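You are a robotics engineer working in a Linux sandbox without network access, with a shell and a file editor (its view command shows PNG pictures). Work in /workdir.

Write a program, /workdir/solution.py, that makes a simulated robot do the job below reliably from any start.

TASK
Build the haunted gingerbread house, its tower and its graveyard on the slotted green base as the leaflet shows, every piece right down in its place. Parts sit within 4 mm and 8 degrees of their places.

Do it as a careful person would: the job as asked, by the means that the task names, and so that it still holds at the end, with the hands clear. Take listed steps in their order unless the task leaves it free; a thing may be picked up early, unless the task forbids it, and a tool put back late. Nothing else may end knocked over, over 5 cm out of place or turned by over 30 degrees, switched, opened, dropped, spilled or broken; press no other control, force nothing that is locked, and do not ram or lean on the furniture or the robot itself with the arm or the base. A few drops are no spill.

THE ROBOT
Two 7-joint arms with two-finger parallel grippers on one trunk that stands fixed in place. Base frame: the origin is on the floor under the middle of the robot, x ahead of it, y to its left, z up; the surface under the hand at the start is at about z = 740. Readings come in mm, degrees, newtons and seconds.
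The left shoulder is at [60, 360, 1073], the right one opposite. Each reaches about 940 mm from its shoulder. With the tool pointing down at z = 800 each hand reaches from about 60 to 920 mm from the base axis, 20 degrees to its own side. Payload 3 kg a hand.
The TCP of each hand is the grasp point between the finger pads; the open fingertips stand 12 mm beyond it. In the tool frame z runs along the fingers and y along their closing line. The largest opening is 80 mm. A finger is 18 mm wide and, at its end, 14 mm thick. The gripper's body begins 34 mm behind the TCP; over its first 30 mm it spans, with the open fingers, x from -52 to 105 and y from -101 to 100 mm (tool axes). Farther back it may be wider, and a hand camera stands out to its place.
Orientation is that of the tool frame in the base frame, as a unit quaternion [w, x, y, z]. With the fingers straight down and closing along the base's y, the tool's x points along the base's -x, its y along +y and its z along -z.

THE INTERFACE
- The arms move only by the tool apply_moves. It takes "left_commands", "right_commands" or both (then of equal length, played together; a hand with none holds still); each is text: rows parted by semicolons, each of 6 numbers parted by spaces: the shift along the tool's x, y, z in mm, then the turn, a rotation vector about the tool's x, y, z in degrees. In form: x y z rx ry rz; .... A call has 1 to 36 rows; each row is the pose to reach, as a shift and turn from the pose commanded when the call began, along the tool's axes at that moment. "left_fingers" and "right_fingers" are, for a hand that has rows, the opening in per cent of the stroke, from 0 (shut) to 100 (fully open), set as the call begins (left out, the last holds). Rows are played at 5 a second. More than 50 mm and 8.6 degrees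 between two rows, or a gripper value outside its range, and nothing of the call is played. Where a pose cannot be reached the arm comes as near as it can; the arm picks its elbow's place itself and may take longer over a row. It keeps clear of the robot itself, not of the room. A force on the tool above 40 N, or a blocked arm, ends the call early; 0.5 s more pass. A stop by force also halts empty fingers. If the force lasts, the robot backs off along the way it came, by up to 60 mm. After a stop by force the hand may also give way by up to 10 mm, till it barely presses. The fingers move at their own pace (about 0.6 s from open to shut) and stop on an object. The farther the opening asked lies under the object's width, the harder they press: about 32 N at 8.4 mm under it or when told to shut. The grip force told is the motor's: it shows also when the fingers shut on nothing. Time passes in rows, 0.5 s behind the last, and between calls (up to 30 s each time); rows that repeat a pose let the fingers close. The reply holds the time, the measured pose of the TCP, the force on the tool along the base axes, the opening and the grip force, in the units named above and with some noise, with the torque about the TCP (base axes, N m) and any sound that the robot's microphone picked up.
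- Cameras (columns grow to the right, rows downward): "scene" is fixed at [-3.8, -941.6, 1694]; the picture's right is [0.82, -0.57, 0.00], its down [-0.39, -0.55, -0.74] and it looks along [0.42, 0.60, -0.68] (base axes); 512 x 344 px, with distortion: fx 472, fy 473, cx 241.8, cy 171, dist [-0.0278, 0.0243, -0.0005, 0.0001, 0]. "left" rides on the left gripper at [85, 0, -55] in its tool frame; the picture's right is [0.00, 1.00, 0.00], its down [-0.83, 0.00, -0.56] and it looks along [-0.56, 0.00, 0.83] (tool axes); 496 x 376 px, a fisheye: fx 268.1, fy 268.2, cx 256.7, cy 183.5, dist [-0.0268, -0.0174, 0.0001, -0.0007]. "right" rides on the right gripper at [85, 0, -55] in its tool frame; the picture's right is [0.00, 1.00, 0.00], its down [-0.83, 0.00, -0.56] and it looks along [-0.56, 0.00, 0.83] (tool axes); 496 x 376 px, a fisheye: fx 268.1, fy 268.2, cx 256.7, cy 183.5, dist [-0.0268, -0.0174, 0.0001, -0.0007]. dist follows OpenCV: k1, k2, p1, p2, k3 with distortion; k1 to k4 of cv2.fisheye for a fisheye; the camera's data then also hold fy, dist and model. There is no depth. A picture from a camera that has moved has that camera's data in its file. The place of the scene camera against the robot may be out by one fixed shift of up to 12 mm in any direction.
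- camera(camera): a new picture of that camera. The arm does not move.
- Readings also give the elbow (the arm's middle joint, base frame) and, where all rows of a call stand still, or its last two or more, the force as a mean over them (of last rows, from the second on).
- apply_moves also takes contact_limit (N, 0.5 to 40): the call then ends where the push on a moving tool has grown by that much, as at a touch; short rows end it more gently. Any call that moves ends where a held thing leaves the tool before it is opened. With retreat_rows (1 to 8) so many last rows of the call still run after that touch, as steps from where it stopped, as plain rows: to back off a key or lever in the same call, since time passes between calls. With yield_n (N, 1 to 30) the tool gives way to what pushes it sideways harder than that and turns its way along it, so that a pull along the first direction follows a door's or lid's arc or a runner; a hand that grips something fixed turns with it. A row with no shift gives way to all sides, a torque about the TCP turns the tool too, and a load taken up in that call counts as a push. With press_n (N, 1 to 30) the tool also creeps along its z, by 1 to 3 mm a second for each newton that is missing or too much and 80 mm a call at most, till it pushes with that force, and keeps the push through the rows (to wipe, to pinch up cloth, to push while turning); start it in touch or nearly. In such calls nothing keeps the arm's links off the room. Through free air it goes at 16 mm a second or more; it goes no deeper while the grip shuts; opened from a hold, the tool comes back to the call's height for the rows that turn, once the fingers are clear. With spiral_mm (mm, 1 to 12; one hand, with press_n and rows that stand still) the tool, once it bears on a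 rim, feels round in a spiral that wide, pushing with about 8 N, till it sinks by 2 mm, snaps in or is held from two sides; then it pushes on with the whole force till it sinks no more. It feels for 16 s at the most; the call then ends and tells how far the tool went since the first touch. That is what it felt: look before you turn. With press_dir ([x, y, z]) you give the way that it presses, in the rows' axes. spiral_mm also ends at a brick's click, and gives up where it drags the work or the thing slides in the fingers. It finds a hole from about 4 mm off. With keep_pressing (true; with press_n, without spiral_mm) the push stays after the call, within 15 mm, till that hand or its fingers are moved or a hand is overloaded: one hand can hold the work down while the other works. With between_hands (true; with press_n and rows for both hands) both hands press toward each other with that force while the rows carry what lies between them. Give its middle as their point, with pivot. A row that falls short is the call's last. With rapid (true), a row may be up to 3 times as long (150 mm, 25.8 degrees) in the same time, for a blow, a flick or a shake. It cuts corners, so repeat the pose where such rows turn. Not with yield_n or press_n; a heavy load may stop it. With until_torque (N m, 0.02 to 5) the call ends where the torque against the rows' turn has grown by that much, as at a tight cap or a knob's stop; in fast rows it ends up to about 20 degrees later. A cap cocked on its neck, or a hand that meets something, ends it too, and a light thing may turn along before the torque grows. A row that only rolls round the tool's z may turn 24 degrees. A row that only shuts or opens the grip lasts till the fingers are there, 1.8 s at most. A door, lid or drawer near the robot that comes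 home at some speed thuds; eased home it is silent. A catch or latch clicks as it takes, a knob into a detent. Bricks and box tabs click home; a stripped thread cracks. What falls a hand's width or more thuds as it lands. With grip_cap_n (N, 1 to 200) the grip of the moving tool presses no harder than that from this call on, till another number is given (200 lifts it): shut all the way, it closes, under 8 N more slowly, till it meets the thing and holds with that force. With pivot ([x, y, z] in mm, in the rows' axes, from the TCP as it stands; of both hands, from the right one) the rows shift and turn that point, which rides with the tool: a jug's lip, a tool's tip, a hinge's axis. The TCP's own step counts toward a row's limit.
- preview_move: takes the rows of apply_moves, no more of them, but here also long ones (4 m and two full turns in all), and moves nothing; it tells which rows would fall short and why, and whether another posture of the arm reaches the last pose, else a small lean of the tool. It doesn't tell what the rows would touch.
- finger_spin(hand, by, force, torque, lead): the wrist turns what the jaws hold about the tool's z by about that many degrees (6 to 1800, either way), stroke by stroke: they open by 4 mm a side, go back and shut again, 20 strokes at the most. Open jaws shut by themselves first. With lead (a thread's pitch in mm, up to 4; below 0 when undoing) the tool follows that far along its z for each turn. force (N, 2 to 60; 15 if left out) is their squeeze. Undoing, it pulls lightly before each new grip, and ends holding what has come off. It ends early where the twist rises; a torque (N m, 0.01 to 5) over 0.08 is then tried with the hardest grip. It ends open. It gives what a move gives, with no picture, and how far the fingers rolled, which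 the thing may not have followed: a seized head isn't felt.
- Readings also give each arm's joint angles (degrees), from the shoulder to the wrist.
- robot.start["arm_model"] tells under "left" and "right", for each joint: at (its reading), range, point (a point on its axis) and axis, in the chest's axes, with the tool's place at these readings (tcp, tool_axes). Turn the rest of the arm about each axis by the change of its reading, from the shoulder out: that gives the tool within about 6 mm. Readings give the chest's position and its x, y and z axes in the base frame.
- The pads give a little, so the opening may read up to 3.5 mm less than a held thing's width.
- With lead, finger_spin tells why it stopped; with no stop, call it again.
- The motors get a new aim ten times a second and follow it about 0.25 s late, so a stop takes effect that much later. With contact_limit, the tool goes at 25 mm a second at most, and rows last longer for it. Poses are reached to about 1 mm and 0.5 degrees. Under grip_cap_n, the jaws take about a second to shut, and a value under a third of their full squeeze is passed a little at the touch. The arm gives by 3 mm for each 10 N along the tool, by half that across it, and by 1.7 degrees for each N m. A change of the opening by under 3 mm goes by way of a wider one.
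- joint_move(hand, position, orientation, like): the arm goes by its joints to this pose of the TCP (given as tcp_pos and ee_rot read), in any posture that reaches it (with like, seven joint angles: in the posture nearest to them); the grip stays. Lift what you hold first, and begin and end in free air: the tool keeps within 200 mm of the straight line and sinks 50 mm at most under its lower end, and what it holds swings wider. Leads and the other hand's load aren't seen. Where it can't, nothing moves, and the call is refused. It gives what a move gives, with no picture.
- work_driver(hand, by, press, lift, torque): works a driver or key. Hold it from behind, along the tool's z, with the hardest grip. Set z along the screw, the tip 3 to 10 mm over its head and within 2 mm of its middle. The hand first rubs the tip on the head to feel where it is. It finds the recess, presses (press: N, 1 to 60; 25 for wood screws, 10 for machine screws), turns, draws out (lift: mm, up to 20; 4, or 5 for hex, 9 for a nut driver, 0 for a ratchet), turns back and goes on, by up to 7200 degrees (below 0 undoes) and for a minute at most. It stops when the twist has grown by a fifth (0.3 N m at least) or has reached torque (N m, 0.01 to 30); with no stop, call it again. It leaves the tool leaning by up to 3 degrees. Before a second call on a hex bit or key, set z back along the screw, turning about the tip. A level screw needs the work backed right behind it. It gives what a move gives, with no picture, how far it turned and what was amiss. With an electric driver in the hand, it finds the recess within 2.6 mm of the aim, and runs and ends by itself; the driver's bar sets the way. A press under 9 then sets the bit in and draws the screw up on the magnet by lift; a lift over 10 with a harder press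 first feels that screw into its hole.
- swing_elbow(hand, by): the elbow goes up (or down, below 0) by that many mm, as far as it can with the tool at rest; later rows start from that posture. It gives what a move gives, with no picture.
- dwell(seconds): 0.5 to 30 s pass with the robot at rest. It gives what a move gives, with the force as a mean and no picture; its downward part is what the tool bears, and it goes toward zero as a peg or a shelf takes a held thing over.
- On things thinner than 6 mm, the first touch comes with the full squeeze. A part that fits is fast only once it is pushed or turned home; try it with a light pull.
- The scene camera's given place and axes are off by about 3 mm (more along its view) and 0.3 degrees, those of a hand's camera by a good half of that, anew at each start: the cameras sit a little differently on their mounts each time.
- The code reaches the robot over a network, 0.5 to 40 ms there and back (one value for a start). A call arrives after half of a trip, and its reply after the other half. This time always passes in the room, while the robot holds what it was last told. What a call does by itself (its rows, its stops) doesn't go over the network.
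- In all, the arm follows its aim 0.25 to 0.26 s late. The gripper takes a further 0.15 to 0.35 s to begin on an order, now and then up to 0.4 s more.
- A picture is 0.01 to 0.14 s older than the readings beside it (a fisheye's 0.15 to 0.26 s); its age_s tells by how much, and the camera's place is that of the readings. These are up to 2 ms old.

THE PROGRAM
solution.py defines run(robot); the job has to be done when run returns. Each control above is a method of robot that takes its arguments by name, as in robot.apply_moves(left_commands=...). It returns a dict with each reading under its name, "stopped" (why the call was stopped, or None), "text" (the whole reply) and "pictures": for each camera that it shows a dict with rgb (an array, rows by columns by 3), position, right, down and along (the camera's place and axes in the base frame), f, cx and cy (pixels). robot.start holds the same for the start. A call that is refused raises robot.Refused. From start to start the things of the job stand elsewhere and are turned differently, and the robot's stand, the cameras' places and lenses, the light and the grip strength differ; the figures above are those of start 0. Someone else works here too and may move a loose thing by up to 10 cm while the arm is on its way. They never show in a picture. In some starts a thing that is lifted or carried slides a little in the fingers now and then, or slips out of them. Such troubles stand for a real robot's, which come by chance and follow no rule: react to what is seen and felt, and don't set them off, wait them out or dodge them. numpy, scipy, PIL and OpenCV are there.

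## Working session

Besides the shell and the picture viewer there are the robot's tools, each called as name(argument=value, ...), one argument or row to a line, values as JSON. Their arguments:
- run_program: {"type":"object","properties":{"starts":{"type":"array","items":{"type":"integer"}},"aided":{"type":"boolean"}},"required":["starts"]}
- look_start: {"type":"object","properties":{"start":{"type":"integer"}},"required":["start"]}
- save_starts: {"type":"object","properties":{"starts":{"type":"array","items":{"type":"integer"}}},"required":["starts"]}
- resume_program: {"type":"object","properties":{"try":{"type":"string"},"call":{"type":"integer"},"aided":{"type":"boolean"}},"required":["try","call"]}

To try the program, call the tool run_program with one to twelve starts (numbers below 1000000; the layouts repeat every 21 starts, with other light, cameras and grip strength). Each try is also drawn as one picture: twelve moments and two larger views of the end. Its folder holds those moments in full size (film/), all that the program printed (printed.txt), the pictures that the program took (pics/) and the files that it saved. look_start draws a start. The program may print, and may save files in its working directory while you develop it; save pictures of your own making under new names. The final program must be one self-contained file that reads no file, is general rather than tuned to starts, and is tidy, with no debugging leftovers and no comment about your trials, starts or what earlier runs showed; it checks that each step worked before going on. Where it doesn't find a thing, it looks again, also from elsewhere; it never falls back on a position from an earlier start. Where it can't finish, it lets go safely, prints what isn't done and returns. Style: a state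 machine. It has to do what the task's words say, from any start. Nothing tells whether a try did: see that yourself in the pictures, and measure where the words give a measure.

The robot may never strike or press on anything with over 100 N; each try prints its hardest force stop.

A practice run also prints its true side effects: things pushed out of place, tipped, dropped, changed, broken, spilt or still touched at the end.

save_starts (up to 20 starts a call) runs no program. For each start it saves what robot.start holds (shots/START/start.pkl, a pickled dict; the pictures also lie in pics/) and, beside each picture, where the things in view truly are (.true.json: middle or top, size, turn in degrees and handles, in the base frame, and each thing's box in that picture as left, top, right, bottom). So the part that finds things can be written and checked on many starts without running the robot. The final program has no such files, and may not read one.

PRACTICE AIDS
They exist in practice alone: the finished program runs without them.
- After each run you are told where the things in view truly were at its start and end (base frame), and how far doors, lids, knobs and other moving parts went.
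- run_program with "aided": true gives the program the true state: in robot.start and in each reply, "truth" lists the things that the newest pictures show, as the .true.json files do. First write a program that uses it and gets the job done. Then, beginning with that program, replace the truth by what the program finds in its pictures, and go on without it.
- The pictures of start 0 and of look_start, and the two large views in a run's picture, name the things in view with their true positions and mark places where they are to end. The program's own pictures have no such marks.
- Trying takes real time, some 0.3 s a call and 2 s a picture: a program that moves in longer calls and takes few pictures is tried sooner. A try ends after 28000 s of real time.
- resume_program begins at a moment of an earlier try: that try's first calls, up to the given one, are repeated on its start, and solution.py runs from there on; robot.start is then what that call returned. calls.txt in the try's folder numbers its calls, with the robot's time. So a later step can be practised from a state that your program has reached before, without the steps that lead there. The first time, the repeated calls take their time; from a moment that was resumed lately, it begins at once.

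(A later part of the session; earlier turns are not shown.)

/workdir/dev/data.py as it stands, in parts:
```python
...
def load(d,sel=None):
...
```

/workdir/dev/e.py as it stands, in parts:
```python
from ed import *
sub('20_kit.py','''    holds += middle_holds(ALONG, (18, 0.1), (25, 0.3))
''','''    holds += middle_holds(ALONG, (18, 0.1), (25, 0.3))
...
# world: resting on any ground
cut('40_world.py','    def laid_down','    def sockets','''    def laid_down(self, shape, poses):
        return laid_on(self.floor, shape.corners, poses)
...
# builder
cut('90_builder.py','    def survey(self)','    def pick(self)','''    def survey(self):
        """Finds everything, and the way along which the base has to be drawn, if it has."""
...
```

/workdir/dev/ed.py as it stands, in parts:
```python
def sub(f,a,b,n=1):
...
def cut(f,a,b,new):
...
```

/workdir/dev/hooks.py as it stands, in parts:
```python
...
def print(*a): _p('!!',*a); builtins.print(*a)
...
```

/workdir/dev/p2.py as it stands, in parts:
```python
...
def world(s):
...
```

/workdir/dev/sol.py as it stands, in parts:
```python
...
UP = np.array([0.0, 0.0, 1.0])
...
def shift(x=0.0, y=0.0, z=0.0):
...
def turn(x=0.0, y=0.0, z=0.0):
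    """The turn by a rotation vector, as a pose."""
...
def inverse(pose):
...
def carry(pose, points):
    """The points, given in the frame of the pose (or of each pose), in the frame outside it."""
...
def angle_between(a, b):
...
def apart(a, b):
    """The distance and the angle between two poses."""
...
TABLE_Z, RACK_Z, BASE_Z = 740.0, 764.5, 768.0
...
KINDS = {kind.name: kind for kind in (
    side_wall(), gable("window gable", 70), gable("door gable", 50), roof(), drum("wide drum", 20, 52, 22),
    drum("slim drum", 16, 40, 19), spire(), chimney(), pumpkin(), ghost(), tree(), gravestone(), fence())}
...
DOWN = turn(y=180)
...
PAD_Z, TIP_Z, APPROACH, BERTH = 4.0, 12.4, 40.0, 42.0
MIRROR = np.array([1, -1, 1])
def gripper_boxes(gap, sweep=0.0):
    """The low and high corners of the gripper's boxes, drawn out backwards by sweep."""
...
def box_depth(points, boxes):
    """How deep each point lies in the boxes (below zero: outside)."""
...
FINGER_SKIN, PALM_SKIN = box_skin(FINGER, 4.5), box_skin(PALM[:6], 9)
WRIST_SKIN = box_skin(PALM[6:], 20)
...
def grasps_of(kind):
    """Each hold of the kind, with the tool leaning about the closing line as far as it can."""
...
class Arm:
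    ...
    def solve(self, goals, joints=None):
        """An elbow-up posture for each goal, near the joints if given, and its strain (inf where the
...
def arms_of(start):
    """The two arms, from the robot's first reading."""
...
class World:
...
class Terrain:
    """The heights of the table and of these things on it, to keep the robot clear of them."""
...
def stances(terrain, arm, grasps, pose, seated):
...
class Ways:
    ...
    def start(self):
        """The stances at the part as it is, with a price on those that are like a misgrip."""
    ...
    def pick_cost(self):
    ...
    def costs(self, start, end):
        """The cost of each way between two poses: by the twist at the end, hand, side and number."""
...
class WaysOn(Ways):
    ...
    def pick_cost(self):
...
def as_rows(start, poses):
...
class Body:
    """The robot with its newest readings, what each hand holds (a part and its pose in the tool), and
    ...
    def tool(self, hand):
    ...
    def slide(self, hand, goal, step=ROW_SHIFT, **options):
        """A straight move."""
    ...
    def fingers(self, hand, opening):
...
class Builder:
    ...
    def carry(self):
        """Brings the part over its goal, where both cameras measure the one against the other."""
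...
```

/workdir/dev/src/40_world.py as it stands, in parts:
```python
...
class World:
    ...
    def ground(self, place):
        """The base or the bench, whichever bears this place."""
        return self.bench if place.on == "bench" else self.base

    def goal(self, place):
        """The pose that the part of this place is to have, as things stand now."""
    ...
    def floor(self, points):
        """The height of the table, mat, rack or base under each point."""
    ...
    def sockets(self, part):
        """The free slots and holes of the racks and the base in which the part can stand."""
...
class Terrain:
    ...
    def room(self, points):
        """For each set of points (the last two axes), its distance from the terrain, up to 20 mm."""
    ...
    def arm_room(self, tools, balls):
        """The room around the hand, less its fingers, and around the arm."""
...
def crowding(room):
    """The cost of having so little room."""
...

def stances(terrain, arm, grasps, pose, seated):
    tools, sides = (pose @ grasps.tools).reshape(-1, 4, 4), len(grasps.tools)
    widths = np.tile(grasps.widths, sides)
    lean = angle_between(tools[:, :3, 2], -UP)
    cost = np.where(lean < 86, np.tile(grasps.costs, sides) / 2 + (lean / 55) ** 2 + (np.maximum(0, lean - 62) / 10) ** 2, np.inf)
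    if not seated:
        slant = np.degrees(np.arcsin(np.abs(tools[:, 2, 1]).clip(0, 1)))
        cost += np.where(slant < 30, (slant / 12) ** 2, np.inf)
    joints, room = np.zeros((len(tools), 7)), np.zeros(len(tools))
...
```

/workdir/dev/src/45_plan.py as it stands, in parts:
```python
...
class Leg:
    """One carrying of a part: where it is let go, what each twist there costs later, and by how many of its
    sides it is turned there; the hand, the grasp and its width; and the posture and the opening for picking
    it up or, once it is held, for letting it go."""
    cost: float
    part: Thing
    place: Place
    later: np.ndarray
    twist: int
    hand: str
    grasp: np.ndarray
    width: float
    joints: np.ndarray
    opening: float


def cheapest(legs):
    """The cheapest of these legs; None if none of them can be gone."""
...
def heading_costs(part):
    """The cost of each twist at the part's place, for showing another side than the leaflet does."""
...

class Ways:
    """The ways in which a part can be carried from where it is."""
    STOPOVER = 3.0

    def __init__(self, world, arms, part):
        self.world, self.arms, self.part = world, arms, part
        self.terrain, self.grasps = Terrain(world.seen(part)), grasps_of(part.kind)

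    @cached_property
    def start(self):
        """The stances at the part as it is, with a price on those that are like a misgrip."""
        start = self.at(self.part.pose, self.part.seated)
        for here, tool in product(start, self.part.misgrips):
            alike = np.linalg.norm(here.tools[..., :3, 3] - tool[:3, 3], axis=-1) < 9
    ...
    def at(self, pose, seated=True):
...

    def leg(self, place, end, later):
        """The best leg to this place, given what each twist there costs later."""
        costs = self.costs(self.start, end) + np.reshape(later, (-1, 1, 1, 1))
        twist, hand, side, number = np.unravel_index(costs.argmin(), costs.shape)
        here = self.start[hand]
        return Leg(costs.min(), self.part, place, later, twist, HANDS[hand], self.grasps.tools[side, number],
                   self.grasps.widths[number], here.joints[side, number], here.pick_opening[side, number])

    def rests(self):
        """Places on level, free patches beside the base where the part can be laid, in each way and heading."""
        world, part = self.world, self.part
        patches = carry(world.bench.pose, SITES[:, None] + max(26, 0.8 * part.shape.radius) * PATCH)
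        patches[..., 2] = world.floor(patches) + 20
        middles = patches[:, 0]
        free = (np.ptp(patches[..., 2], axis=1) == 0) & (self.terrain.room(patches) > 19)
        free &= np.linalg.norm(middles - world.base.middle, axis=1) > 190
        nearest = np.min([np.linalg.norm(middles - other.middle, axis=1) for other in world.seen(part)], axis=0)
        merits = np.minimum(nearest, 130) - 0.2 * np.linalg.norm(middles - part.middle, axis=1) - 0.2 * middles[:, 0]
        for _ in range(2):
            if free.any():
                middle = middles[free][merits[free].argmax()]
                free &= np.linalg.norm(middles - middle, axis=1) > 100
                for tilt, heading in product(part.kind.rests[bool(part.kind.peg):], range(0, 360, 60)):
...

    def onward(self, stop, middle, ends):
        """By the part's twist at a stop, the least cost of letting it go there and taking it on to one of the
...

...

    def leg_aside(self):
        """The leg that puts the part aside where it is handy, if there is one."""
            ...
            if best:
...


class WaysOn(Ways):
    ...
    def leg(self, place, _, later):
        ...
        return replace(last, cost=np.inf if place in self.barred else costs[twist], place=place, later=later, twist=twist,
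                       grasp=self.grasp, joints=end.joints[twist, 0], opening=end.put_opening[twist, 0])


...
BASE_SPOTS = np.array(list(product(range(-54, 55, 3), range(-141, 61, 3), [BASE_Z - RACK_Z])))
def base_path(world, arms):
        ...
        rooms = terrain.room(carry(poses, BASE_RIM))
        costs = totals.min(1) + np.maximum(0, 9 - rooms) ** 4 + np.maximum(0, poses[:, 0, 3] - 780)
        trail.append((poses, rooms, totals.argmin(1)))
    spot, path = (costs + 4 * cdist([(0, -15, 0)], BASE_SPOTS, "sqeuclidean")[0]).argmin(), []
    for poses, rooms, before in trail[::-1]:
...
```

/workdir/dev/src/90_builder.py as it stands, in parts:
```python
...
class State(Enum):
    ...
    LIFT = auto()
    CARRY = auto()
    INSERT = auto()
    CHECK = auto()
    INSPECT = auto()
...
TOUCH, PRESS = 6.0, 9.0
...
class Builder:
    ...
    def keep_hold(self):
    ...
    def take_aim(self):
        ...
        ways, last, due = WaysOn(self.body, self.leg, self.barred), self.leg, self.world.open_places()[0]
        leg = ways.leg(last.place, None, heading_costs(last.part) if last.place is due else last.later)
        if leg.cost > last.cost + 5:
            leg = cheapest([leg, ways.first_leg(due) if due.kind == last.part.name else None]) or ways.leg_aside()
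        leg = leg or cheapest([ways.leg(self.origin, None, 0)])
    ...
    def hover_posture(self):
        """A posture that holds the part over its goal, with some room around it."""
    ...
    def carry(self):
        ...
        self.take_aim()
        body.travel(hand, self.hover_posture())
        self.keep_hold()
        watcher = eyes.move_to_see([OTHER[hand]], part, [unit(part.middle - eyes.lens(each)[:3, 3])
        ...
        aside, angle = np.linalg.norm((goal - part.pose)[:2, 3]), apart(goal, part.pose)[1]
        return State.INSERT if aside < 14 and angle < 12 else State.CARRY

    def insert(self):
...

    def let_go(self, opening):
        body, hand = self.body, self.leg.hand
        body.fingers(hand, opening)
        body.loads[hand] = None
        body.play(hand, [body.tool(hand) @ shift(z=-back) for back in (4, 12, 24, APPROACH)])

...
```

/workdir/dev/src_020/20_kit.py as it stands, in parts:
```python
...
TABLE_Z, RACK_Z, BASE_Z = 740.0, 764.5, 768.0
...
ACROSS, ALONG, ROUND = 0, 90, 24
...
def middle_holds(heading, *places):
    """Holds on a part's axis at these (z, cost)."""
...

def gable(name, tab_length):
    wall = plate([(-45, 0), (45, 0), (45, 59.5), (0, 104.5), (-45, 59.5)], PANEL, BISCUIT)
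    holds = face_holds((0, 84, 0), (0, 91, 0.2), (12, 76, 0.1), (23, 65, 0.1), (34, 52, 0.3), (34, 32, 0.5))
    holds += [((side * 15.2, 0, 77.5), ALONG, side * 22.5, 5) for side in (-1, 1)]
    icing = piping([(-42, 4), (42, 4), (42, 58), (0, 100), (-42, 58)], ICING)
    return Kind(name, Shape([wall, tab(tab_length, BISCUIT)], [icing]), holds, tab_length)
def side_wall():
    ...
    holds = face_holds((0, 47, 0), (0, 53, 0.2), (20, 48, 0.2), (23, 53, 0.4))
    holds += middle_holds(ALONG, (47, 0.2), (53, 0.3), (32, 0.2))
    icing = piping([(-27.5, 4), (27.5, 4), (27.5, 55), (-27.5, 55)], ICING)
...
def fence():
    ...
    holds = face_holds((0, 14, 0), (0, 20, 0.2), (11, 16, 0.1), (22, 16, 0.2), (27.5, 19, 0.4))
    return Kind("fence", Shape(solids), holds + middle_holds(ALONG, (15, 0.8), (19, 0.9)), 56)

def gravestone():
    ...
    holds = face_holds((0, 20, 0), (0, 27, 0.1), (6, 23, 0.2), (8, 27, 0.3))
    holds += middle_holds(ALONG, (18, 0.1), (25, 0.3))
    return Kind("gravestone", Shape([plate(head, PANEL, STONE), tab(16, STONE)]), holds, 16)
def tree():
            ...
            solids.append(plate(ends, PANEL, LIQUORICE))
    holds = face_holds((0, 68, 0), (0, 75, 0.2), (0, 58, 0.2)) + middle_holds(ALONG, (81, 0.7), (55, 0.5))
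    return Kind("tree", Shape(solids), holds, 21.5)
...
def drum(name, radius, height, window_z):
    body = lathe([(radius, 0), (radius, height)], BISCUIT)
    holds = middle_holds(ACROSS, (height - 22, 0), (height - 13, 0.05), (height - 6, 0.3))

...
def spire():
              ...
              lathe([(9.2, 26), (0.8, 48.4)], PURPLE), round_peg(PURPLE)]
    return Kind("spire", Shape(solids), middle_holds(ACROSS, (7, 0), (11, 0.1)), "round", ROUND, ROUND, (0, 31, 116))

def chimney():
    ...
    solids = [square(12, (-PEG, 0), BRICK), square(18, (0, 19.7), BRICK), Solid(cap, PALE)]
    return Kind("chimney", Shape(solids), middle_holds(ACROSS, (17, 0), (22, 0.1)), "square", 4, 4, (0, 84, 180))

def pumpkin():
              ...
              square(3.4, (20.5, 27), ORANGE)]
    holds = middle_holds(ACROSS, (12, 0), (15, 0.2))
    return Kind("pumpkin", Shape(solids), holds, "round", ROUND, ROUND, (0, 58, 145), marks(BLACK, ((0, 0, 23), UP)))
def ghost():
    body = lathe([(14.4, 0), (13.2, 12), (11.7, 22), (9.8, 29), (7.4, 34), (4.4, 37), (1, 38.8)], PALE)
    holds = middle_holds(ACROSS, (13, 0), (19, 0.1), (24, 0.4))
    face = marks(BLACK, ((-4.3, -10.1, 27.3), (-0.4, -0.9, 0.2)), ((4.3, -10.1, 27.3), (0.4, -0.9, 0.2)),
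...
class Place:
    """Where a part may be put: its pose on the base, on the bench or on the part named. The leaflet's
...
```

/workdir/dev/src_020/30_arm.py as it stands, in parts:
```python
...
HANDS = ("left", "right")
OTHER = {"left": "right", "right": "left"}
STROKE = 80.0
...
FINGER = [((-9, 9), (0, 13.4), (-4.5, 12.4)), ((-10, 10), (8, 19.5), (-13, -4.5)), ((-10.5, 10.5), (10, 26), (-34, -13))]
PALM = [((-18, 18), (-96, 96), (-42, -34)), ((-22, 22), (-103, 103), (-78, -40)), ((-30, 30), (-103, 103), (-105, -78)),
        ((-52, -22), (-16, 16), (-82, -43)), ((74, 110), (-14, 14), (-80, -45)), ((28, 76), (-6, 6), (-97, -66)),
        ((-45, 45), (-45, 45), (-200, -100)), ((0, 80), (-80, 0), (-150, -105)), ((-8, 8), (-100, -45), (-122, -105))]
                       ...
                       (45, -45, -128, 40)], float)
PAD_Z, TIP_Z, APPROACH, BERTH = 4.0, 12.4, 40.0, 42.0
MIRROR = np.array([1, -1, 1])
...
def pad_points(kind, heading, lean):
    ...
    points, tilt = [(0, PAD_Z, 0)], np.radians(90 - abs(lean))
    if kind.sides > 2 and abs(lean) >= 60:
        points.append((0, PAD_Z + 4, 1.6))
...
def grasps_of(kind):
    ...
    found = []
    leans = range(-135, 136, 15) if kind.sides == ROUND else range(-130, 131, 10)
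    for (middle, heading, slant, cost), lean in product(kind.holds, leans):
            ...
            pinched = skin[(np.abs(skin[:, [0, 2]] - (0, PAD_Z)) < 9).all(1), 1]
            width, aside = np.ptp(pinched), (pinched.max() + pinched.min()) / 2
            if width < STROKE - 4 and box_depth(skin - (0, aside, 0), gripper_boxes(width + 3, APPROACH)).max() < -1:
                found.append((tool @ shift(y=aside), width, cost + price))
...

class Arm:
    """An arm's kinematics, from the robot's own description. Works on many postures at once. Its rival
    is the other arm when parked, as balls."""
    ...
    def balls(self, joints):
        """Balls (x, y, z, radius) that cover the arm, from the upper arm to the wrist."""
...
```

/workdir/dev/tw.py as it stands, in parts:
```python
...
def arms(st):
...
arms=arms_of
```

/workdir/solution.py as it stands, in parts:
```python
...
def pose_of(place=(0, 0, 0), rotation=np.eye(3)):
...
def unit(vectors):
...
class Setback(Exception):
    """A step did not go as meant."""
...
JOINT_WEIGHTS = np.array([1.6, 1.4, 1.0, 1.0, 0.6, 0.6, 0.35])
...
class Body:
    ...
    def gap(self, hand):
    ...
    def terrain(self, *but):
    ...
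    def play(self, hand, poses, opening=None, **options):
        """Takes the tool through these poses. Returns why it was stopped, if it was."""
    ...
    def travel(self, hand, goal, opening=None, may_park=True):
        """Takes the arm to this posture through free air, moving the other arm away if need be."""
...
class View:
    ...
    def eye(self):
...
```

```bash
cd /workdir/dev; export OMP_NUM_THREADS=1; cat > t4.py <<'E'
from p2 import *
s=3
w=world(s); A=arms(start(s))
def table(name,tilt):
    k=KINDS[name]; G=grasps_of(k)
    lying=shift(600,-200,0)@turn(z=-90)@turn(x=tilt); lying[2,3]=TABLE_Z-carry(lying,k.shape.corners)[:,2].min()
    up=shift(600,-200,TABLE_Z+(0 if k.peg else 0))
    T=Terrain([])
    a=stances(T,A['right'],G,lying,False); b=stances(T,A['right'],G,up,True)
    print(name,tilt,lying[:3,2].round(1))
    for n in range(len(G.widths)):
        t=G.tools[0,n]; lean=angle_between(t[:3,2],-UP); p=carry(t,np.array([0,0,PAD_Z]))
        pc,uc=a.pick_cost[:,n].min(),b.put_cost[:,n].min()
        if 25<lean<95 and t[2,0]>0: print('   z %.0f lean %.0f cost %.1f w %.0f pick %.1f put %.1f'%(p[2],lean,G.costs[n],G.widths[n],pc,uc), '<<<' if pc+uc<99 else '')
table('ghost',98); table('pumpkin',58); table('pumpkin',145)
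E
timeout 500 python t4.py
```

```text
ghost 98 [-1.  -0.  -0.1]
   z 13 lean 30 cost 0.0 w 28 pick inf put 1.8 
   z 13 lean 45 cost 0.0 w 28 pick inf put 2.6 
   z 13 lean 60 cost 0.0 w 28 pick inf put inf 
   z 15 lean 60 cost 1.6 w 28 pick inf put inf 
   z 13 lean 75 cost 0.0 w 28 pick 6.1 put inf 
   z 14 lean 75 cost 1.6 w 28 pick 5.6 put inf 
   z 13 lean 90 cost 0.0 w 28 pick 1.0 put inf 
   z 13 lean 90 cost 1.6 w 28 pick 1.4 put inf 
   z 19 lean 30 cost 0.1 w 27 pick inf put 0.3 
   z 19 lean 45 cost 0.1 w 27 pick inf put 0.7 
   z 19 lean 60 cost 0.1 w 27 pick inf put inf 
   z 21 lean 60 cost 1.7 w 27 pick inf put inf 
   z 19 lean 75 cost 0.1 w 27 pick 6.9 put inf 
   z 20 lean 75 cost 1.7 w 27 pick 5.9 put inf 
   z 19 lean 90 cost 0.1 w 26 pick 1.4 put inf 
   z 19 lean 90 cost 1.7 w 26 pick 1.5 put inf 
   z 24 lean 30 cost 0.4 w 26 pick inf put 0.5 
   z 24 lean 45 cost 0.4 w 26 pick inf put 0.9 
   z 24 lean 60 cost 0.4 w 26 pick inf put inf 
   z 24 lean 90 cost 0.4 w 25 pick 2.0 put inf 
   z 24 lean 90 cost 2.0 w 25 pick 1.7 put inf 
pumpkin 58 [-0.8 -0.   0.5]
   z 12 lean 30 cost 0.0 w 29 pick 7.3 put inf 
   z 12 lean 45 cost 0.0 w 29 pick 1.5 put inf 
   z 12 lean 60 cost 0.0 w 29 pick 0.0 put inf 
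   z 14 lean 60 cost 1.6 w 29 pick 0.8 put inf 
   z 12 lean 75 cost 0.0 w 29 pick 0.1 put inf 
   z 13 lean 75 cost 1.6 w 29 pick 0.9 put inf 
   z 12 lean 90 cost 0.0 w 29 pick 0.4 put inf 
   z 12 lean 90 cost 1.6 w 29 pick 1.1 put inf 
   z 15 lean 30 cost 0.2 w 29 pick 7.1 put 0.8 <<<
   z 15 lean 45 cost 0.2 w 29 pick 1.6 put 1.4 <<<
   z 15 lean 60 cost 0.2 w 29 pick 0.1 put inf 
   z 17 lean 60 cost 1.8 w 29 pick 0.9 put inf 
   z 15 lean 75 cost 0.2 w 29 pick 0.2 put inf 
   z 16 lean 75 cost 1.8 w 29 pick 1.0 put inf 
   z 15 lean 90 cost 0.2 w 29 pick 0.4 put inf 
   z 15 lean 90 cost 1.8 w 29 pick 1.2 put inf 
pumpkin 145 [-0.6 -0.  -0.8]
   z 12 lean 30 cost 0.0 w 29 pick inf put inf 
   z 12 lean 45 cost 0.0 w 29 pick inf put inf 
   z 12 lean 60 cost 0.0 w 29 pick inf put inf 
   z 14 lean 60 cost 1.6 w 29 pick inf put inf 
   z 12 lean 75 cost 0.0 w 29 pick inf put inf 
   z 13 lean 75 cost 1.6 w 29 pick inf put inf 
   z 12 lean 90 cost 0.0 w 29 pick inf put inf 
   z 12 lean 90 cost 1.6 w 29 pick inf put inf 
   z 15 lean 30 cost 0.2 w 29 pick inf put 0.8 
   z 15 lean 45 cost 0.2 w 29 pick inf put 1.4 
   z 15 lean 60 cost 0.2 w 29 pick inf put inf 
   z 17 lean 60 cost 1.8 w 29 pick inf put inf 
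   z 15 lean 75 cost 0.2 w 29 pick inf put inf 
   z 16 lean 75 cost 1.8 w 29 pick inf put inf 
   z 15 lean 90 cost 0.2 w 29 pick inf put inf 
   z 15 lean 90 cost 1.8 w 29 pick inf put inf 
```

```bash
cd /workdir/runs; for d in 01[4-9]_* 020_*; do echo "== $d: $(grep -c . $d/dbg.txt 2>/dev/null) $(grep -o '^\[[0-9]*s' $d/dbg.txt 2>/dev/null| tail -1)"; grep -n -B2 -A1 -E "DROP|left the|slipped" $d/dbg.txt $d/printed.txt 2>/dev/null | grep -E "DROP|left the|slipped" | cut -c1-170 | head -6; done; cat ../dev/dg.sh; ls 020_start88
```

```text
== 014_start64:  
014_start64/printed.txt:113:      stop: stopped in row 7 (right hand): the held thing left the tool; the comma F [-1.4, 0.5, 2.6] []
014_start64/printed.txt:115:carry: the right arm was stopped on its way: stopped in row 7 (right hand): the held thing left the tool; the commanded pose is now the measur
== 015_start65:  
== 015_start68:  
== 015_start69:  
== 015_start70:  
015_start70/printed.txt:63:pick: the window gable has left the fingers
015_start70/printed.txt:65:      stop: stopped in row 1 (left hand): the held thing left the tool; the comman F [-1.4, 0.1, 1.0] []
015_start70/printed.txt:67:find: the left arm was stopped on its way: stopped in row 1 (left hand): the held thing left the tool; the commanded pose is now the measured o
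== 016_start67: 262 [910s
== 016_start71: 269 [950s
== 016_start72: 352 [1245s
016_start72/dbg.txt:50:      stop: stopped in row 16 (left hand): the held thing left the tool; the comma F [-0.5, -0.4, 0.6]  []
016_start72/dbg.txt:53:!! carry: the left arm was stopped on its way: stopped in row 16 (left hand): the held thing left the tool; the commanded pose is now the measured 
016_start72/printed.txt:1:carry: the left arm was stopped on its way: stopped in row 16 (left hand): the held thing left the tool; the commanded pose is now the measured 
== 016_start73: 479 [1833s
== 016_start74: 572 [2389s
== 016_start79: 699 [2908s
016_start79/dbg.txt:436:      stop: stopped in row 4 (right hand): the held thing left the tool; the comma F [-0.3, 0.1, -0.1]  []
016_start79/dbg.txt:438:!! lift: the gravestone has left the fingers
016_start79/dbg.txt:482:      stop: stopped in row 4 (right hand): the held thing left the tool; the comma F [1.4, 0.7, 4.2]  []
016_start79/dbg.txt:484:!! lift: the gravestone has left the fingers
016_start79/dbg.txt:531:      stop: stopped in row 4 (right hand): the held thing left the tool; the comma F [-1.2, 0.7, 3.5]  []
016_start79/dbg.txt:533:!! lift: the gravestone has left the fingers
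== 017_start67: 24 [357s
== 018_start0: 1 
== 019_start85: 256 [984s
019_start85/dbg.txt:69:    DROP at [520.0, -74.0, 804.0]
019_start85/dbg.txt:71:!! carry: the left arm was stopped on its way: the held thing left the tool
019_start85/dbg.txt:124:    DROP at [553.0, 246.0, 829.0]
019_start85/dbg.txt:126:!! carry: the left arm was stopped on its way: the held thing left the tool
019_start85/dbg.txt:168:    DROP at [573.0, 96.0, 839.0]
019_start85/dbg.txt:170:!! carry: the left arm was stopped on its way: the held thing left the tool
== 019_start86: 305 [1169s
019_start86/dbg.txt:66:    DROP at [536.0, -326.0, 816.0]
019_start86/dbg.txt:68:!! carry: the right arm was stopped on its way: the held thing left the tool
019_start86/dbg.txt:110:    DROP at [624.0, 103.0, 828.0]
019_start86/dbg.txt:112:!! carry: the left arm was stopped on its way: the held thing left the tool
019_start86/dbg.txt:156:    DROP at [619.0, 65.0, 846.0]
019_start86/dbg.txt:158:!! carry: the left arm was stopped on its way: the held thing left the tool
== 019_start89: 456 [1716s
019_start89/dbg.txt:64:    DROP at [537.0, -116.0, 808.0]
019_start89/dbg.txt:66:!! carry: the left arm was stopped on its way: the held thing left the tool
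019_start89/dbg.txt:142:    DROP at [590.0, 293.0, 950.0]
019_start89/dbg.txt:145:!! carry: the left arm was stopped on its way: the held thing left the tool
019_start89/dbg.txt:189:    DROP at [636.0, 172.0, 843.0]
019_start89/dbg.txt:191:!! carry: the left arm was stopped on its way: the held thing left the tool
== 019_start91: 456 [1771s
019_start91/dbg.txt:88:    DROP at [576.0, -72.0, 805.0]
019_start91/dbg.txt:90:!! carry: the left arm was stopped on its way: the held thing left the tool
019_start91/dbg.txt:218:    DROP at [668.0, 247.0, 1172.0]
019_start91/dbg.txt:221:!! carry: the left arm was stopped on its way: the held thing left the tool
019_start91/dbg.txt:284:    DROP at [590.0, 151.0, 873.0]
019_start91/dbg.txt:286:!! carry: the left arm was stopped on its way: the held thing left the tool
== 020_start100: 504 [2004s
020_start100/dbg.txt:453:      stop: stopped in row 29 (right hand): the held thing left the tool; the comm F [0.3, 0.6, 0.3]  []
020_start100/dbg.txt:455:!! carry: the right arm was stopped on its way: stopped in row 29 (right hand): the held thing left the tool; the commanded pose is now the measu
020_start100/printed.txt:2:carry: the right arm was stopped on its way: stopped in row 29 (right hand): the held thing left the tool; the commanded pose is now the measur
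== 020_start104: 329 [1236s
== 020_start88: 400 [1576s
020_start88/dbg.txt:151:!! lift: the wide drum has left the fingers
020_start88/dbg.txt:343:      stop: stopped in row 15 (right hand): the held thing left the tool; the comm F [0.9, 0.9, 0.3]  []
020_start88/dbg.txt:345:!! carry: the right arm was stopped on its way: stopped in row 15 (right hand): the held thing left the tool; the commanded pose is now the measur
020_start88/printed.txt:1:lift: the wide drum has left the fingers
020_start88/printed.txt:7:carry: the right arm was stopped on its way: stopped in row 15 (right hand): the held thing left the tool; the commanded pose is now the measure
== 020_start92: 365 [1333s
== 020_start94: 313 [1231s
== 020_start95: 437 [1891s
020_start95/dbg.txt:350:      stop: stopped in row 4 (left hand): the held thing left the tool; the comman F [0.2, 0.2, 1.0]  []
020_start95/dbg.txt:352:!! lift: the gravestone has left the fingers
020_start95/printed.txt:13:lift: the gravestone has left the fingers
#!/bin/bash
# dg.sh folder from_time to_time : condensed log
awk -v a=$2 -v b=$3 '{buf=buf $0 "\n"} /^\[[0-9]+s/{t=substr($1,2)+0; if(t>=a&&t<=b) printf "%s",buf; buf=""}' /workdir/runs/$1/dbg.txt | grep -v "follow_ground .* True\|stop: stopped in row . (.* hand): the force on the tool changed\|\] lift\|find_ground .* True" | sed 's/-0\.0,/0,/g; s/ 0\.0,/ 0,/g; s/, /,/g; s/^ *//; s/ cpu[0-9.]*//; s/stopped in row/row/' | cut -c1-${4:-135}
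calls.txt
dbg.txt
film
film.png
log.pkl
pics
printed.txt
snaps.pkl
solution.py
```

```bash
cd /workdir/dev; export OMP_NUM_THREADS=1; cat build.py; cat > ho_test.py <<'E'
def run(robot):
    w=World(); b=Body(robot,w)
    def go(h,T):
        j,s=b.arms[h].solve(T[None]); print(h,'strain',s.round(1),j.round())
        q=Rotation.from_matrix(T[:3,:3]).as_quat()
        b.reading=robot.joint_move(hand=h,position=T[:3,3].tolist(),orientation=[q[3],*q[:3]],like=j[0].tolist())
    C=shift(520,0,1050)
    def gapto(L,R,gl,gr):
        f=FINGER_SKIN+(0,gl/2,0); pts=np.concatenate([f,f*MIRROR,PALM_SKIN,WRIST_SKIN])
        return -box_depth(carry(inverse(R)@L,pts),gripper_boxes(gr)).max()
    for name,L,R in CASES:
        L,R=C@L,C@R
        print('==',name,'planned gap',round(gapto(L,R,30,30),1))
        try:
            go('left',shift(0,150,0)@L); go('right',R); b.fingers('left',30); b.fingers('right',30)
            b.slide('left',L@shift(z=-70),20)
            print(robot.preview_move(left_commands=as_rows(b.tool('left'),[L@shift(z=-z) for z in (50,30,20,10,0)]))['text'][:300])
            st=b.slide('left',L,5,contact_limit=5); print('stopped',st,'short',np.round(apart(b.tool('left'),L),1),'right moved',np.round(apart(b.tool('right'),R),1))
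            print(b.reading['text'][:200])
            b.slide('left',L@shift(z=-70),20); b.slide('left',shift(0,150,0)@L); b.slide('right',shift(0,-100,0)@R)
        except robot.Refused as e: print('refused',e)
def tl(side,lean,roll): return turn(x=-side*lean)@DOWN@turn(z=roll)
CASES=[('160 crossed',tl(1,80,0),tl(-1,80,-90)),('120 crossed',tl(1,60,0)@shift(z=-5),tl(-1,60,-90)@shift(z=-5)),
       ('120 side by side',shift(0,20,0)@tl(1,60,90),shift(0,-20,0)@tl(-1,60,-90)),('90 gable',shift(0,45,-45)@tl(1,45,0),tl(-1,45,-90))]
E
python build.py >/dev/null; cat sol.py ho_test.py > /tmp/x.py; cat >> /tmp/x.py <<'E'
if __name__=='__main__':
    import pickle
    A=arms_of(pickle.load(open('/workdir/shots/0/start.pkl','rb')))
    for n,L,R in CASES:
        L,R=shift(520,0,1050)@L,shift(520,0,1050)@R
        f=FINGER_SKIN+(0,15,0); pts=np.concatenate([f,f*MIRROR,PALM_SKIN,WRIST_SKIN])
        print(n,-box_depth(carry(inverse(R)@L,pts),gripper_boxes(30)).max().round(1),L[:3,2].round(1),L[:3,0].round(1),R[:3,0].round(1),A['left'].solve(L[None])[1],A['right'].solve(R[None])[1])
E
python /tmp/x.py
```

```text
import glob,sys
src=''.join(open(f).read() for f in sorted(glob.glob('/workdir/dev/src/*.py'))).rstrip()+'\n'
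open('/workdir/dev/sol.py','w').write(src)
if len(sys.argv)>1:
    extra=''.join('\n\n'+open(f'/workdir/dev/{a}.py').read() for a in sys.argv[1:] if a!='final')
    open('/workdir/solution.py','w').write(src+extra)
160 crossed 6.0 [ 0.  -1.  -0.2] [-1. -0. -0.] [-0.  -0.2 -1. ] [0.4441502] [0.4441091]
120 crossed 6.0 [ 0.  -0.9 -0.5] [-1. -0. -0.] [-0.  -0.5 -0.9] [0.29614023] [0.29614834]
120 side by side 8.2 [ 0.  -0.9 -0.5] [-0.   0.5 -0.9] [-0.  -0.5 -0.9] [0.29137719] [0.29137561]
90 gable 3.6 [ 0.  -0.7 -0.7] [-1. -0. -0.] [-0.  -0.7 -0.7] [0.19358729] [0.17131058]
```

```bash
cd /workdir/dev; cp /workdir/solution.py /tmp/keep.py; python build.py ho_test
```

```text
(no output)
```

run_program(
  starts=[0],
)

```text
start 0: the program ran to its end; ended at 58 s after 40 calls; force stops 0; side effects: none; picture: runs/021_start0/film.png
truly, at the start (base frame, mm): slotted garden base middle [630.0, -92.0, 760.0], turned -90.0 degrees; door gable middle [640.0, 123.0, 813.0], turned -90.0 degrees; window gable middle [730.0, 123.0, 813.0], turned -90.0 degrees; side wall middle [585.0, 123.0, 789.0], turned -90.0 degrees; side wall middle [640.0, 228.0, 789.0], turned -90.0 degrees; biscuit tree middle [730.0, 228.0, 805.0], turned -90.0 degrees; fence middle [530.0, 123.0, 775.0], turned -90.0 degrees; fence middle [585.0, 228.0, 775.0], turned -90.0 degrees; gravestone middle [518.0, -287.0, 778.0], turned -90.0 degrees; gravestone middle [518.0, -345.0, 778.0], turned -90.0 degrees; gravestone middle [518.0, -403.0, 778.0], turned -90.0 degrees; chocolate roof middle [752.0, -343.0, 788.0], turned -58.0 degrees; chimney middle [602.0, -516.0, 757.0], turned -123.0 degrees; wide tower drum middle [474.0, -88.0, 783.0], turned -145.0 degrees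; slim tower drum middle [526.0, -528.0, 756.0], turned -1.0 degrees; spire middle [499.0, -231.0, 781.0], turned 82.0 degrees
truly, at the end (base frame, mm): slotted garden base middle [630.0, -92.0, 760.0], turned -90.0 degrees; door gable middle [640.0, 123.0, 813.0], turned -90.0 degrees; window gable middle [730.0, 123.0, 813.0], turned -90.0 degrees; side wall middle [585.0, 123.0, 789.0], turned -90.0 degrees; side wall middle [640.0, 228.0, 789.0], turned -90.0 degrees; biscuit tree middle [730.0, 228.0, 805.0], turned -90.0 degrees; fence middle [530.0, 123.0, 775.0], turned -90.0 degrees; fence middle [585.0, 228.0, 775.0], turned -90.0 degrees; gravestone middle [518.0, -287.0, 778.0], turned -90.0 degrees; gravestone middle [518.0, -345.0, 778.0], turned -90.0 degrees; gravestone middle [518.0, -403.0, 778.0], turned -90.0 degrees; chocolate roof middle [752.0, -343.0, 788.0], turned -58.0 degrees; chimney middle [602.0, -516.0, 757.0], turned -123.0 degrees; wide tower drum middle [474.0, -88.0, 783.0], turned -145.0 degrees; slim tower drum middle [526.0, -528.0, 756.0], turned -1.0 degrees; spire middle [499.0, -231.0, 781.0], turned 82.0 degrees
== 160 crossed planned gap 6.0
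left strain [0.3] [[ -0.   1.   3. 138.  85.  81. -49.]]
right strain [0.4] [[  18.    6.    5.  132.  100.   67. -138.]]
every row is in reach
stopped None short [1.6 0.2] right moved [0.3 0.1]
clock: 14.7
left_tcp_pos: [521.3, -0.3, 1050.9]
left_ee_rot: [0.001, -0.001, 0.765, -0.644]
left_contact_force: [0.2, -0.4, -0.1]
left_torque: [0.0, -0.01, 0.01]
left_finger_gap: 29.7
left_gripper_for
== 120 crossed planned gap 6.0
left strain [0.2] [[  7.  -6.   1. 137.  71.  65. -36.]]
right strain [0.3] [[  24.    1.    3.  130.   82.   51. -121.]]
every row is in reach
stopped None short [0.9 0.2] right moved [0.5 0.2]
clock: 26.9
left_tcp_pos: [519.3, 3.8, 1052.7]
left_ee_rot: [0.0, 0.001, 0.866, -0.501]
left_contact_force: [0.3, 0.4, 0.2]
left_torque: [0.01, -0.03, -0.01]
left_finger_gap: 29.7
left_gripper_force: 
== 120 side by side planned gap 8.2
left strain [0.2] [[   4.   -6.    1.  138.   70.   67. -127.]]
right strain [0.3] [[  22.    1.    3.  131.   81.   52. -122.]]
every row is in reach
stopped None short [2.3 0.1] right moved [0.1 0.3]
clock: 40.5
left_tcp_pos: [518.7, 21.3, 1048.6]
left_ee_rot: [0.353, 0.612, 0.612, -0.354]
left_contact_force: [0.6, -0.1, -0.4]
left_torque: [0.0, 0.06, 0.02]
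left_finger_gap: 29.7
left_gripper_force
== 90 gable planned gap 3.6
left strain [0.1] [[  6.  -5.   1. 139.  58.  56. -31.]]
right strain [0.2] [[  29.    1.    3.  128.   62.   43. -103.]]
every row is in reach
stopped None short [1.3 0.4] right moved [0.5 0.3]
clock: 54.8
left_tcp_pos: [519.2, 46.0, 1004.6]
left_ee_rot: [0.001, 0.001, 0.925, -0.38]
left_contact_force: [0.0, -0.1, -0.2]
left_torque: [0.01, 0.04, 0.02]
left_finger_gap: 29.7
left_gripper_force
```

```bash
cd /workdir/dev; export OMP_NUM_THREADS=1; cp /tmp/keep.py /workdir/solution.py; cp -r src src_021; cat > e1.py <<'E'
from ed import *
# holds that leave room for the other hand
sub('20_kit.py','''    holds += [((side * 15.2, 0, 77.5), ALONG, side * 22.5, 5) for side in (-1, 1)]
''','''    holds += [((side * 15.2, 0, 77.5), ALONG, side * 22.5, 12) for side in (-1, 1)] + TAB_HOLDS
''')
sub('20_kit.py','''def gable(name, tab_length):''','''TAB_HOLDS = middle_holds(ALONG, (-11, 2))


def gable(name, tab_length):''')
sub('20_kit.py','middle_holds(ALONG, (47, 0.2), (53, 0.3), (32, 0.2))','middle_holds(ALONG, (47, 0.2), (53, 0.3), (32, 0.2), (12, 0.6)) + TAB_HOLDS')
sub('20_kit.py','holds + middle_holds(ALONG, (15, 0.8), (19, 0.9)), 56)','holds + middle_holds(ALONG, (15, 0.8), (19, 0.9), (6, 1)) + TAB_HOLDS, 56)')
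sub('20_kit.py','middle_holds(ALONG, (18, 0.1), (25, 0.3))','middle_holds(ALONG, (18, 0.1), (25, 0.3), (5, 0.8))')
sub('20_kit.py','middle_holds(ALONG, (81, 0.7), (55, 0.5))','middle_holds(ALONG, (81, 0.7), (55, 0.5), (47, 0.5), (18, 0.6), (-2, 1))')
sub('20_kit.py','(height - 13, 0.05), (height - 6, 0.3))','(height - 13, 0.05), (height - 6, 0.3), (7, 0.8))')
sub('20_kit.py','middle_holds(ACROSS, (7, 0), (11, 0.1))','middle_holds(ACROSS, (7, 0), (11, 0.1), (1, 0.8))')
sub('20_kit.py','middle_holds(ACROSS, (17, 0), (22, 0.1))','middle_holds(ACROSS, (17, 0), (22, 0.1), (0, 0.8))')
sub('20_kit.py','middle_holds(ACROSS, (12, 0), (15, 0.2))','middle_holds(ACROSS, (12, 0), (15, 0.2), (6, 0.8))')
sub('20_kit.py','(19, 0.1), (24, 0.4))','(19, 0.1), (24, 0.4), (4, 0.8))')
sub('30_arm.py','leans = range(-135, 136, 15) if kind.sides == ROUND else range(-130, 131, 10)','leans = range(-180, 180, 15 if kind.sides == ROUND else 10)')
sub('30_arm.py','if kind.sides > 2 and abs(lean) >= 60:','if kind.sides > 2 and 60 <= abs(lean) <= 150:')
sub('30_arm.py','''            width, aside = np.ptp(pinched), (pinched.max() + pinched.min()) / 2
''','''            if len(pinched) < 4:
                continue
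            width, aside = np.ptp(pinched), (pinched.max() + pinched.min()) / 2
''')
sub('30_arm.py','PAD_Z, TIP_Z, APPROACH, BERTH = 4.0, 12.4, 40.0, 42.0','PAD_Z, TIP_Z, APPROACH, STAND_OFF, BERTH, SLACK = 4.0, 12.4, 40.0, 150.0, 42.0, 11.0')
sub('30_arm.py','''class Arm:
''','''def gripper_gaps(width, tools, widths):
    """The gaps between a gripper at the origin and one at each of these poses, as both come and go along their
    fingers and open these by the slack from their widths."""
    low, high = gripper_boxes(0, STAND_OFF)
    outward = np.outer(np.repeat([1, -1, 0], [len(FINGER), len(FINGER), len(PALM)]), (0, 1, 0))
    halves, middles = (high - low) / 2 + np.abs(outward) * SLACK / 4, (high + low) / 2 + outward * SLACK / 4
    theirs = tools[:, :3, :3].transpose(0, 2, 1)
    own = np.broadcast_to(np.eye(3), theirs.shape)
    axes = unit(np.concatenate([own, theirs, np.cross(own[:, :, None], theirs[:, None]).reshape(-1, 9, 3)], 1))
    here, there, own_reach, their_reach = map(np.float32, (
        axes @ (middles + outward * width / 2).T, axes @ carry(tools, middles + outward * widths[:, None, None] / 2).swapaxes(1, 2),
        np.abs(axes) @ halves.T, np.abs(axes @ tools[:, :3, :3]) @ halves.T))
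    return (np.abs(here[..., None] - there[:, :, None]) - own_reach[..., None] - their_reach[:, :, None]).max(1).min((1, 2))


class Arm:
''')
sub('40_world.py','''        return self.bench if place.on == "bench" else self.base''','''        return self.base if place.step else self.bench''')
sub('40_world.py','''def stances(terrain''','''def taking_costs(kind, grasp, width):
    """The cost of each grasp (by side and number) for taking a part over from a hand that holds it with this one."""
    grasps = grasps_of(kind)
    tools = inverse(grasp) @ grasps.tools
    angles = angle_between(tools[..., :3, 2], UP)
    costs = np.where((angles > 70) & (angles < 170), grasps.costs / 2 + (np.maximum(0, angles - 120) / 40) ** 2, np.inf)
    live = np.isfinite(costs)
    costs[live] += crowding(gripper_gaps(width, tools[live], np.broadcast_to(grasps.widths, live.shape)[live]) - 2)
    return costs


@cache
def passing_costs(kind):
    """The taking costs for each grasp of the kind's first side."""
    grasps = grasps_of(kind)
    return np.array([taking_costs(kind, *grasp) + cost / 2 for *grasp, cost in zip(grasps.tools[0], grasps.widths, grasps.costs)])


def stances(terrain''')
sub('45_plan.py','''    it up or, once it is held, for letting it go."""''','''    it up or, once it is held, for letting it go. If it is let go into the other hand, that hand's leg is the next."""''')
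sub('45_plan.py','''    opening: float

''','''    opening: float
    next: object = None

''')
sub('45_plan.py','''

class Ways:
    """The ways in which a part can be carried from where it is."""
    STOPOVER = 3.0
''','''# Poses over the bench at which the hands may meet; x points from the left one to the right one.
MEETINGS = np.array([shift(x, y, z) @ turn(z=heading) @ turn(x=roll) for x, y, z, heading, roll in product(
    (-260, -190, 0, 190, 260), (-100, -20), (90, 140, 210), (-30, 0, 30), range(0, 360, 30))])


class Ways:
    """The ways in which a part can be carried from where it is."""
    STOPOVER, HANDOVER = 3.0, 5.0
''')
cut('45_plan.py','''    def leg(self, place, end, later):''','''    def rests(self):''','''    def pick_leg(self, costs, place, later=None, twist=0):
        """The leg that begins with the cheapest of these grasps (by hand, side and number)."""
        hand, side, number = np.unravel_index(costs.argmin(), costs.shape)
        here = self.start[hand]
        return Leg(costs.min(), self.part, place, later, twist, HANDS[hand], self.grasps.tools[side, number],
                   self.grasps.widths[number], here.joints[side, number], here.pick_opening[side, number])

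    def leg(self, place, end, later):
        """The best leg to this place, given what each twist there costs later."""
        costs = self.costs(self.start, end) + np.reshape(later, (-1, 1, 1, 1))
        twist = costs.min((1, 2, 3)).argmin()
        return self.pick_leg(costs[twist], place, later, twist)

    def passed(self, costs):
        """Given what each grasp (by hand, side and number) costs from then on, the same if the other hand first takes over."""
        return np.array([[(passing_costs(self.part.kind) + np.roll(taken, -side, 0)).min((1, 2)) for side in range(len(taken))]
                         for taken in costs[::-1]]) + self.HANDOVER + self.part.stopovers

    def handover(self, costs):
        """The best leg into the other hand, given what each grasp costs from then on."""
        return self.pick_leg(self.passed(costs) + [here.pick_cost for here in self.start], Place(0, self.part.name, None, "air"))

''')
cut('45_plan.py','''    def onward(self, stop, middle, ends):''','''    def leg_aside(self):''','''    def stopover(self, stop, end, later):
        """A socket, the stances there and, by the part's twist there, the least cost of taking it on to the end."""
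        middle = self.at(self.world.goal(stop))
        costs = self.costs(middle, end).min((1, 2, 3))
        least = np.array([np.min(costs + np.roll(later, -twist)) for twist in range(len(later))])
        return stop, middle, least + self.STOPOVER + self.part.stopovers + (stop.on == "base")

    def first_leg(self, place):
        """The first leg of the best way to this place of the leaflet, if there is one. If the direct way is hard, the
        part may be gripped anew in a socket on the way, or be passed from hand to hand once or twice."""
        end, later = self.at(self.world.goal(place)), heading_costs(self.part)
        ends = [(place, end, later)]
        best = cheapest([self.leg(*ends[0])])
        if max(self.pick_cost(), min(there.put_cost.min() for there in end)) == np.inf:
            return None
        if not best or best.cost > 6 + self.part.stopovers:
            ends += [self.stopover(stop, end, later) for stop in self.world.sockets(self.part)]
            best = cheapest(self.leg(*each) for each in ends)
        if not best or best.cost > 9 + self.part.stopovers:
            costs = np.min([[np.roll(there.put_cost, -twist, 0) + price for there in stances]
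                            for stop, stances, prices in ends if stop not in self.barred for twist, price in enumerate(prices)]
                           or [np.full((len(HANDS), *self.grasps.tools.shape[:2]), np.inf)], axis=0)
            best = cheapest([best, self.handover(np.minimum(costs, self.passed(costs)))])
        return best

''')
sub('45_plan.py','''        self.world, self.arms, self.part = world, arms, part
''','''        self.world, self.arms, self.part, self.barred = world, arms, part, []
''')
sub('45_plan.py','''                       grasp=self.grasp, joints=end.joints[twist, 0], opening=end.put_opening[twist, 0])
''','''                       grasp=self.grasp, joints=end.joints[twist, 0], opening=end.put_opening[twist, 0], next=None)

    def meeting(self, grasps):
        """The best pose for the part while the hands hold it with these grasps, its cost, and by hand the postures
        there and a stand-off away."""
        world, shape = self.world, self.part.shape
        across = Rotation.align_vectors([grasps["left"][:3, 2] - grasps["right"][:3, 2]], [(1, 0, 0)])[0]
        poses = world.bench.pose @ MEETINGS @ inverse(pose_of(shape.middle, across.as_matrix()))
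        costs = MEETINGS[:, 2, 3] / 60 + 3 * (world.floor(carry(poses, shape.middle[None])[:, 0]) == BASE_Z)
        costs += crowding(self.terrain.room(carry(poses, shape.corners)) - 13)
        postures = {}
        for hand, grasp in grasps.items():
            arm, tools = self.arms[hand], poses @ grasp
            near = arm.solve(tools)[0]
            for back in (0, STAND_OFF):
                postures[hand, back], strains = arm.solve(tools @ shift(z=-back), near)
                rooms = self.terrain.arm_room(tools @ shift(z=-back), arm.balls(postures[hand, back]))
                costs += strains + crowding(rooms - 6) + (angle_between(tools[:, :3, 2], -UP) / 75) ** 2
        costs += np.linalg.norm((postures[self.last.hand, 0] - self.joints) * JOINT_WEIGHTS, axis=1) / 100
        return poses[costs.argmin()], costs.min(), {key: joints[costs.argmin()] for key, joints in postures.items()}

    def handover(self, costs):
        last, giver, taker = self.last, self.last.hand, OTHER[self.last.hand]
        costs = costs[HANDS.index(taker)] + taking_costs(self.part.kind, self.grasp, last.width)
        for side, number in zip(*np.unravel_index(np.argsort(costs, axis=None)[:5], costs.shape)):
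            grasp, width = self.grasps.tools[side, number], self.grasps.widths[number]
            pose, cost, postures = self.meeting({giver: self.grasp, taker: grasp})
            if cost < np.inf:
                leg = replace(last, cost=costs[side, number] + self.HANDOVER + self.part.stopovers, twist=0, grasp=self.grasp,
                              place=Place(0, self.part.name, inverse(self.world.bench.pose) @ pose, "air"),
                              joints=postures[giver, 0], opening=min(STROKE, last.width + SLACK))
                return replace(leg, next=replace(leg, hand=taker, grasp=grasp, width=width, joints=postures[taker, STAND_OFF],
                                                 opening=min(STROKE, width + SLACK)))
        return None
''')
sub('45_plan.py','np.maximum(0, poses[:, 0, 3] - 780)','np.maximum(0, poses[:, 0, 3] - 780)')
sub('45_plan.py','''    spot, path = (costs + 4 * cdist([(0, -15, 0)], BASE_SPOTS, "sqeuclidean")[0]).argmin(), []''','''    wish = 0, min(-15, 700 - world.bench.pose[0, 3]), 0
    spot, path = (costs + 4 * cdist([wish], BASE_SPOTS, "sqeuclidean")[0]).argmin(), []''')
# builder
sub('90_builder.py','''    CARRY = auto()
''','''    CARRY = auto()
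    HAND_OVER = auto()
''')
sub('90_builder.py','''        leg = ways.leg(last.place, None, heading_costs(last.part) if last.place is due else last.later)
        if leg.cost > last.cost + 5:
''','''        leg = last.place.on != "air" and ways.leg(last.place, None, heading_costs(last.part) if last.place is due else last.later)
        if not leg or leg.cost > last.cost + 5:
''')
sub('90_builder.py','''        body.travel(hand, self.hover_posture())
''','''        body.travel(hand, self.leg.joints if self.leg.next else self.hover_posture())
''')
sub('90_builder.py','''        return State.INSERT if aside < 14 and angle < 12 else State.CARRY
''','''        if self.leg.next:
            return State.HAND_OVER
        return State.INSERT if aside < 14 and angle < 12 else State.CARRY

    def hand_over(self):
        """Holds the part out for the other hand, and lets go once that has closed on it."""
        body, part, giving, taking = self.body, self.leg.part, self.leg, self.leg.next
        body.travel(giving.hand, giving.joints)
        self.keep_hold()
        body.travel(taking.hand, taking.joints, taking.opening)
        tool = part.pose @ taking.grasp
        met = body.slide(taking.hand, tool @ shift(z=-APPROACH), 30) or body.slide(taking.hand, tool, 5, contact_limit=TOUCH)
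        if not met:
            body.fingers(taking.hand, 0)
        if met or not -5 < body.gap(taking.hand) - taking.width < 3:
            body.fingers(taking.hand, taking.opening)
            body.slide(taking.hand, tool @ shift(z=-STAND_OFF), 15)
            raise Setback(f"the {taking.hand} hand did not get hold of the {part.name}")
        self.let_go(giving.opening, STAND_OFF)
        self.leg, part.stopovers = taking, part.stopovers + 1
        body.loads[taking.hand] = part, inverse(taking.grasp)
        return State.CARRY
''')
sub('90_builder.py','''    def let_go(self, opening):
        body, hand = self.body, self.leg.hand
        body.fingers(hand, opening)
        body.loads[hand] = None
        body.play(hand, [body.tool(hand) @ shift(z=-back) for back in (4, 12, 24, APPROACH)])''','''    def let_go(self, opening, away=APPROACH):
        body, hand = self.body, self.leg.hand
        body.fingers(hand, opening)
        body.loads[hand] = None
        body.play(hand, [body.tool(hand) @ shift(z=-back) for back in (4, 12, 24, *np.arange(APPROACH, away + 1, 22))])''')
E
python e1.py && python build.py && cat > t5.py <<'E'
from data import *
for n,k in KINDS.items():
    t=time.time(); G=grasps_of(k); t1=time.time(); P=passing_costs(k)
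    print(n,G.tools.shape[:2],'%.1fs %.1fs'%(t1-t,time.time()-t1),'givers with a taker',np.isfinite(P).any((1,2)).sum(),'finite share %.2f'%np.isfinite(P).mean(),flush=True)
E
timeout 500 python t5.py
```

```text
side wall (2, 362) 0.3s 2.1s givers with a taker 362 finite share 0.19
window gable (2, 207) 0.4s 0.5s givers with a taker 207 finite share 0.32
door gable (2, 209) 0.4s 0.5s givers with a taker 209 finite share 0.33
roof (2, 92) 0.3s 0.1s givers with a taker 92 finite share 0.49
wide drum (24, 118) 0.1s 3.5s givers with a taker 118 finite share 0.14
slim drum (24, 147) 0.1s 5.2s givers with a taker 143 finite share 0.06
spire (24, 107) 0.1s 2.3s givers with a taker 71 finite share 0.03
chimney (4, 157) 0.1s 0.5s givers with a taker 106 finite share 0.05
pumpkin (24, 114) 0.1s 2.8s givers with a taker 82 finite share 0.01
ghost (24, 125) 0.1s 3.7s givers with a taker 105 finite share 0.02
tree (2, 288) 0.4s 0.8s givers with a taker 280 finite share 0.23
gravestone (2, 378) 0.1s 1.4s givers with a taker 223 finite share 0.02
fence (2, 417) 0.4s 1.7s givers with a taker 410 finite share 0.13
```

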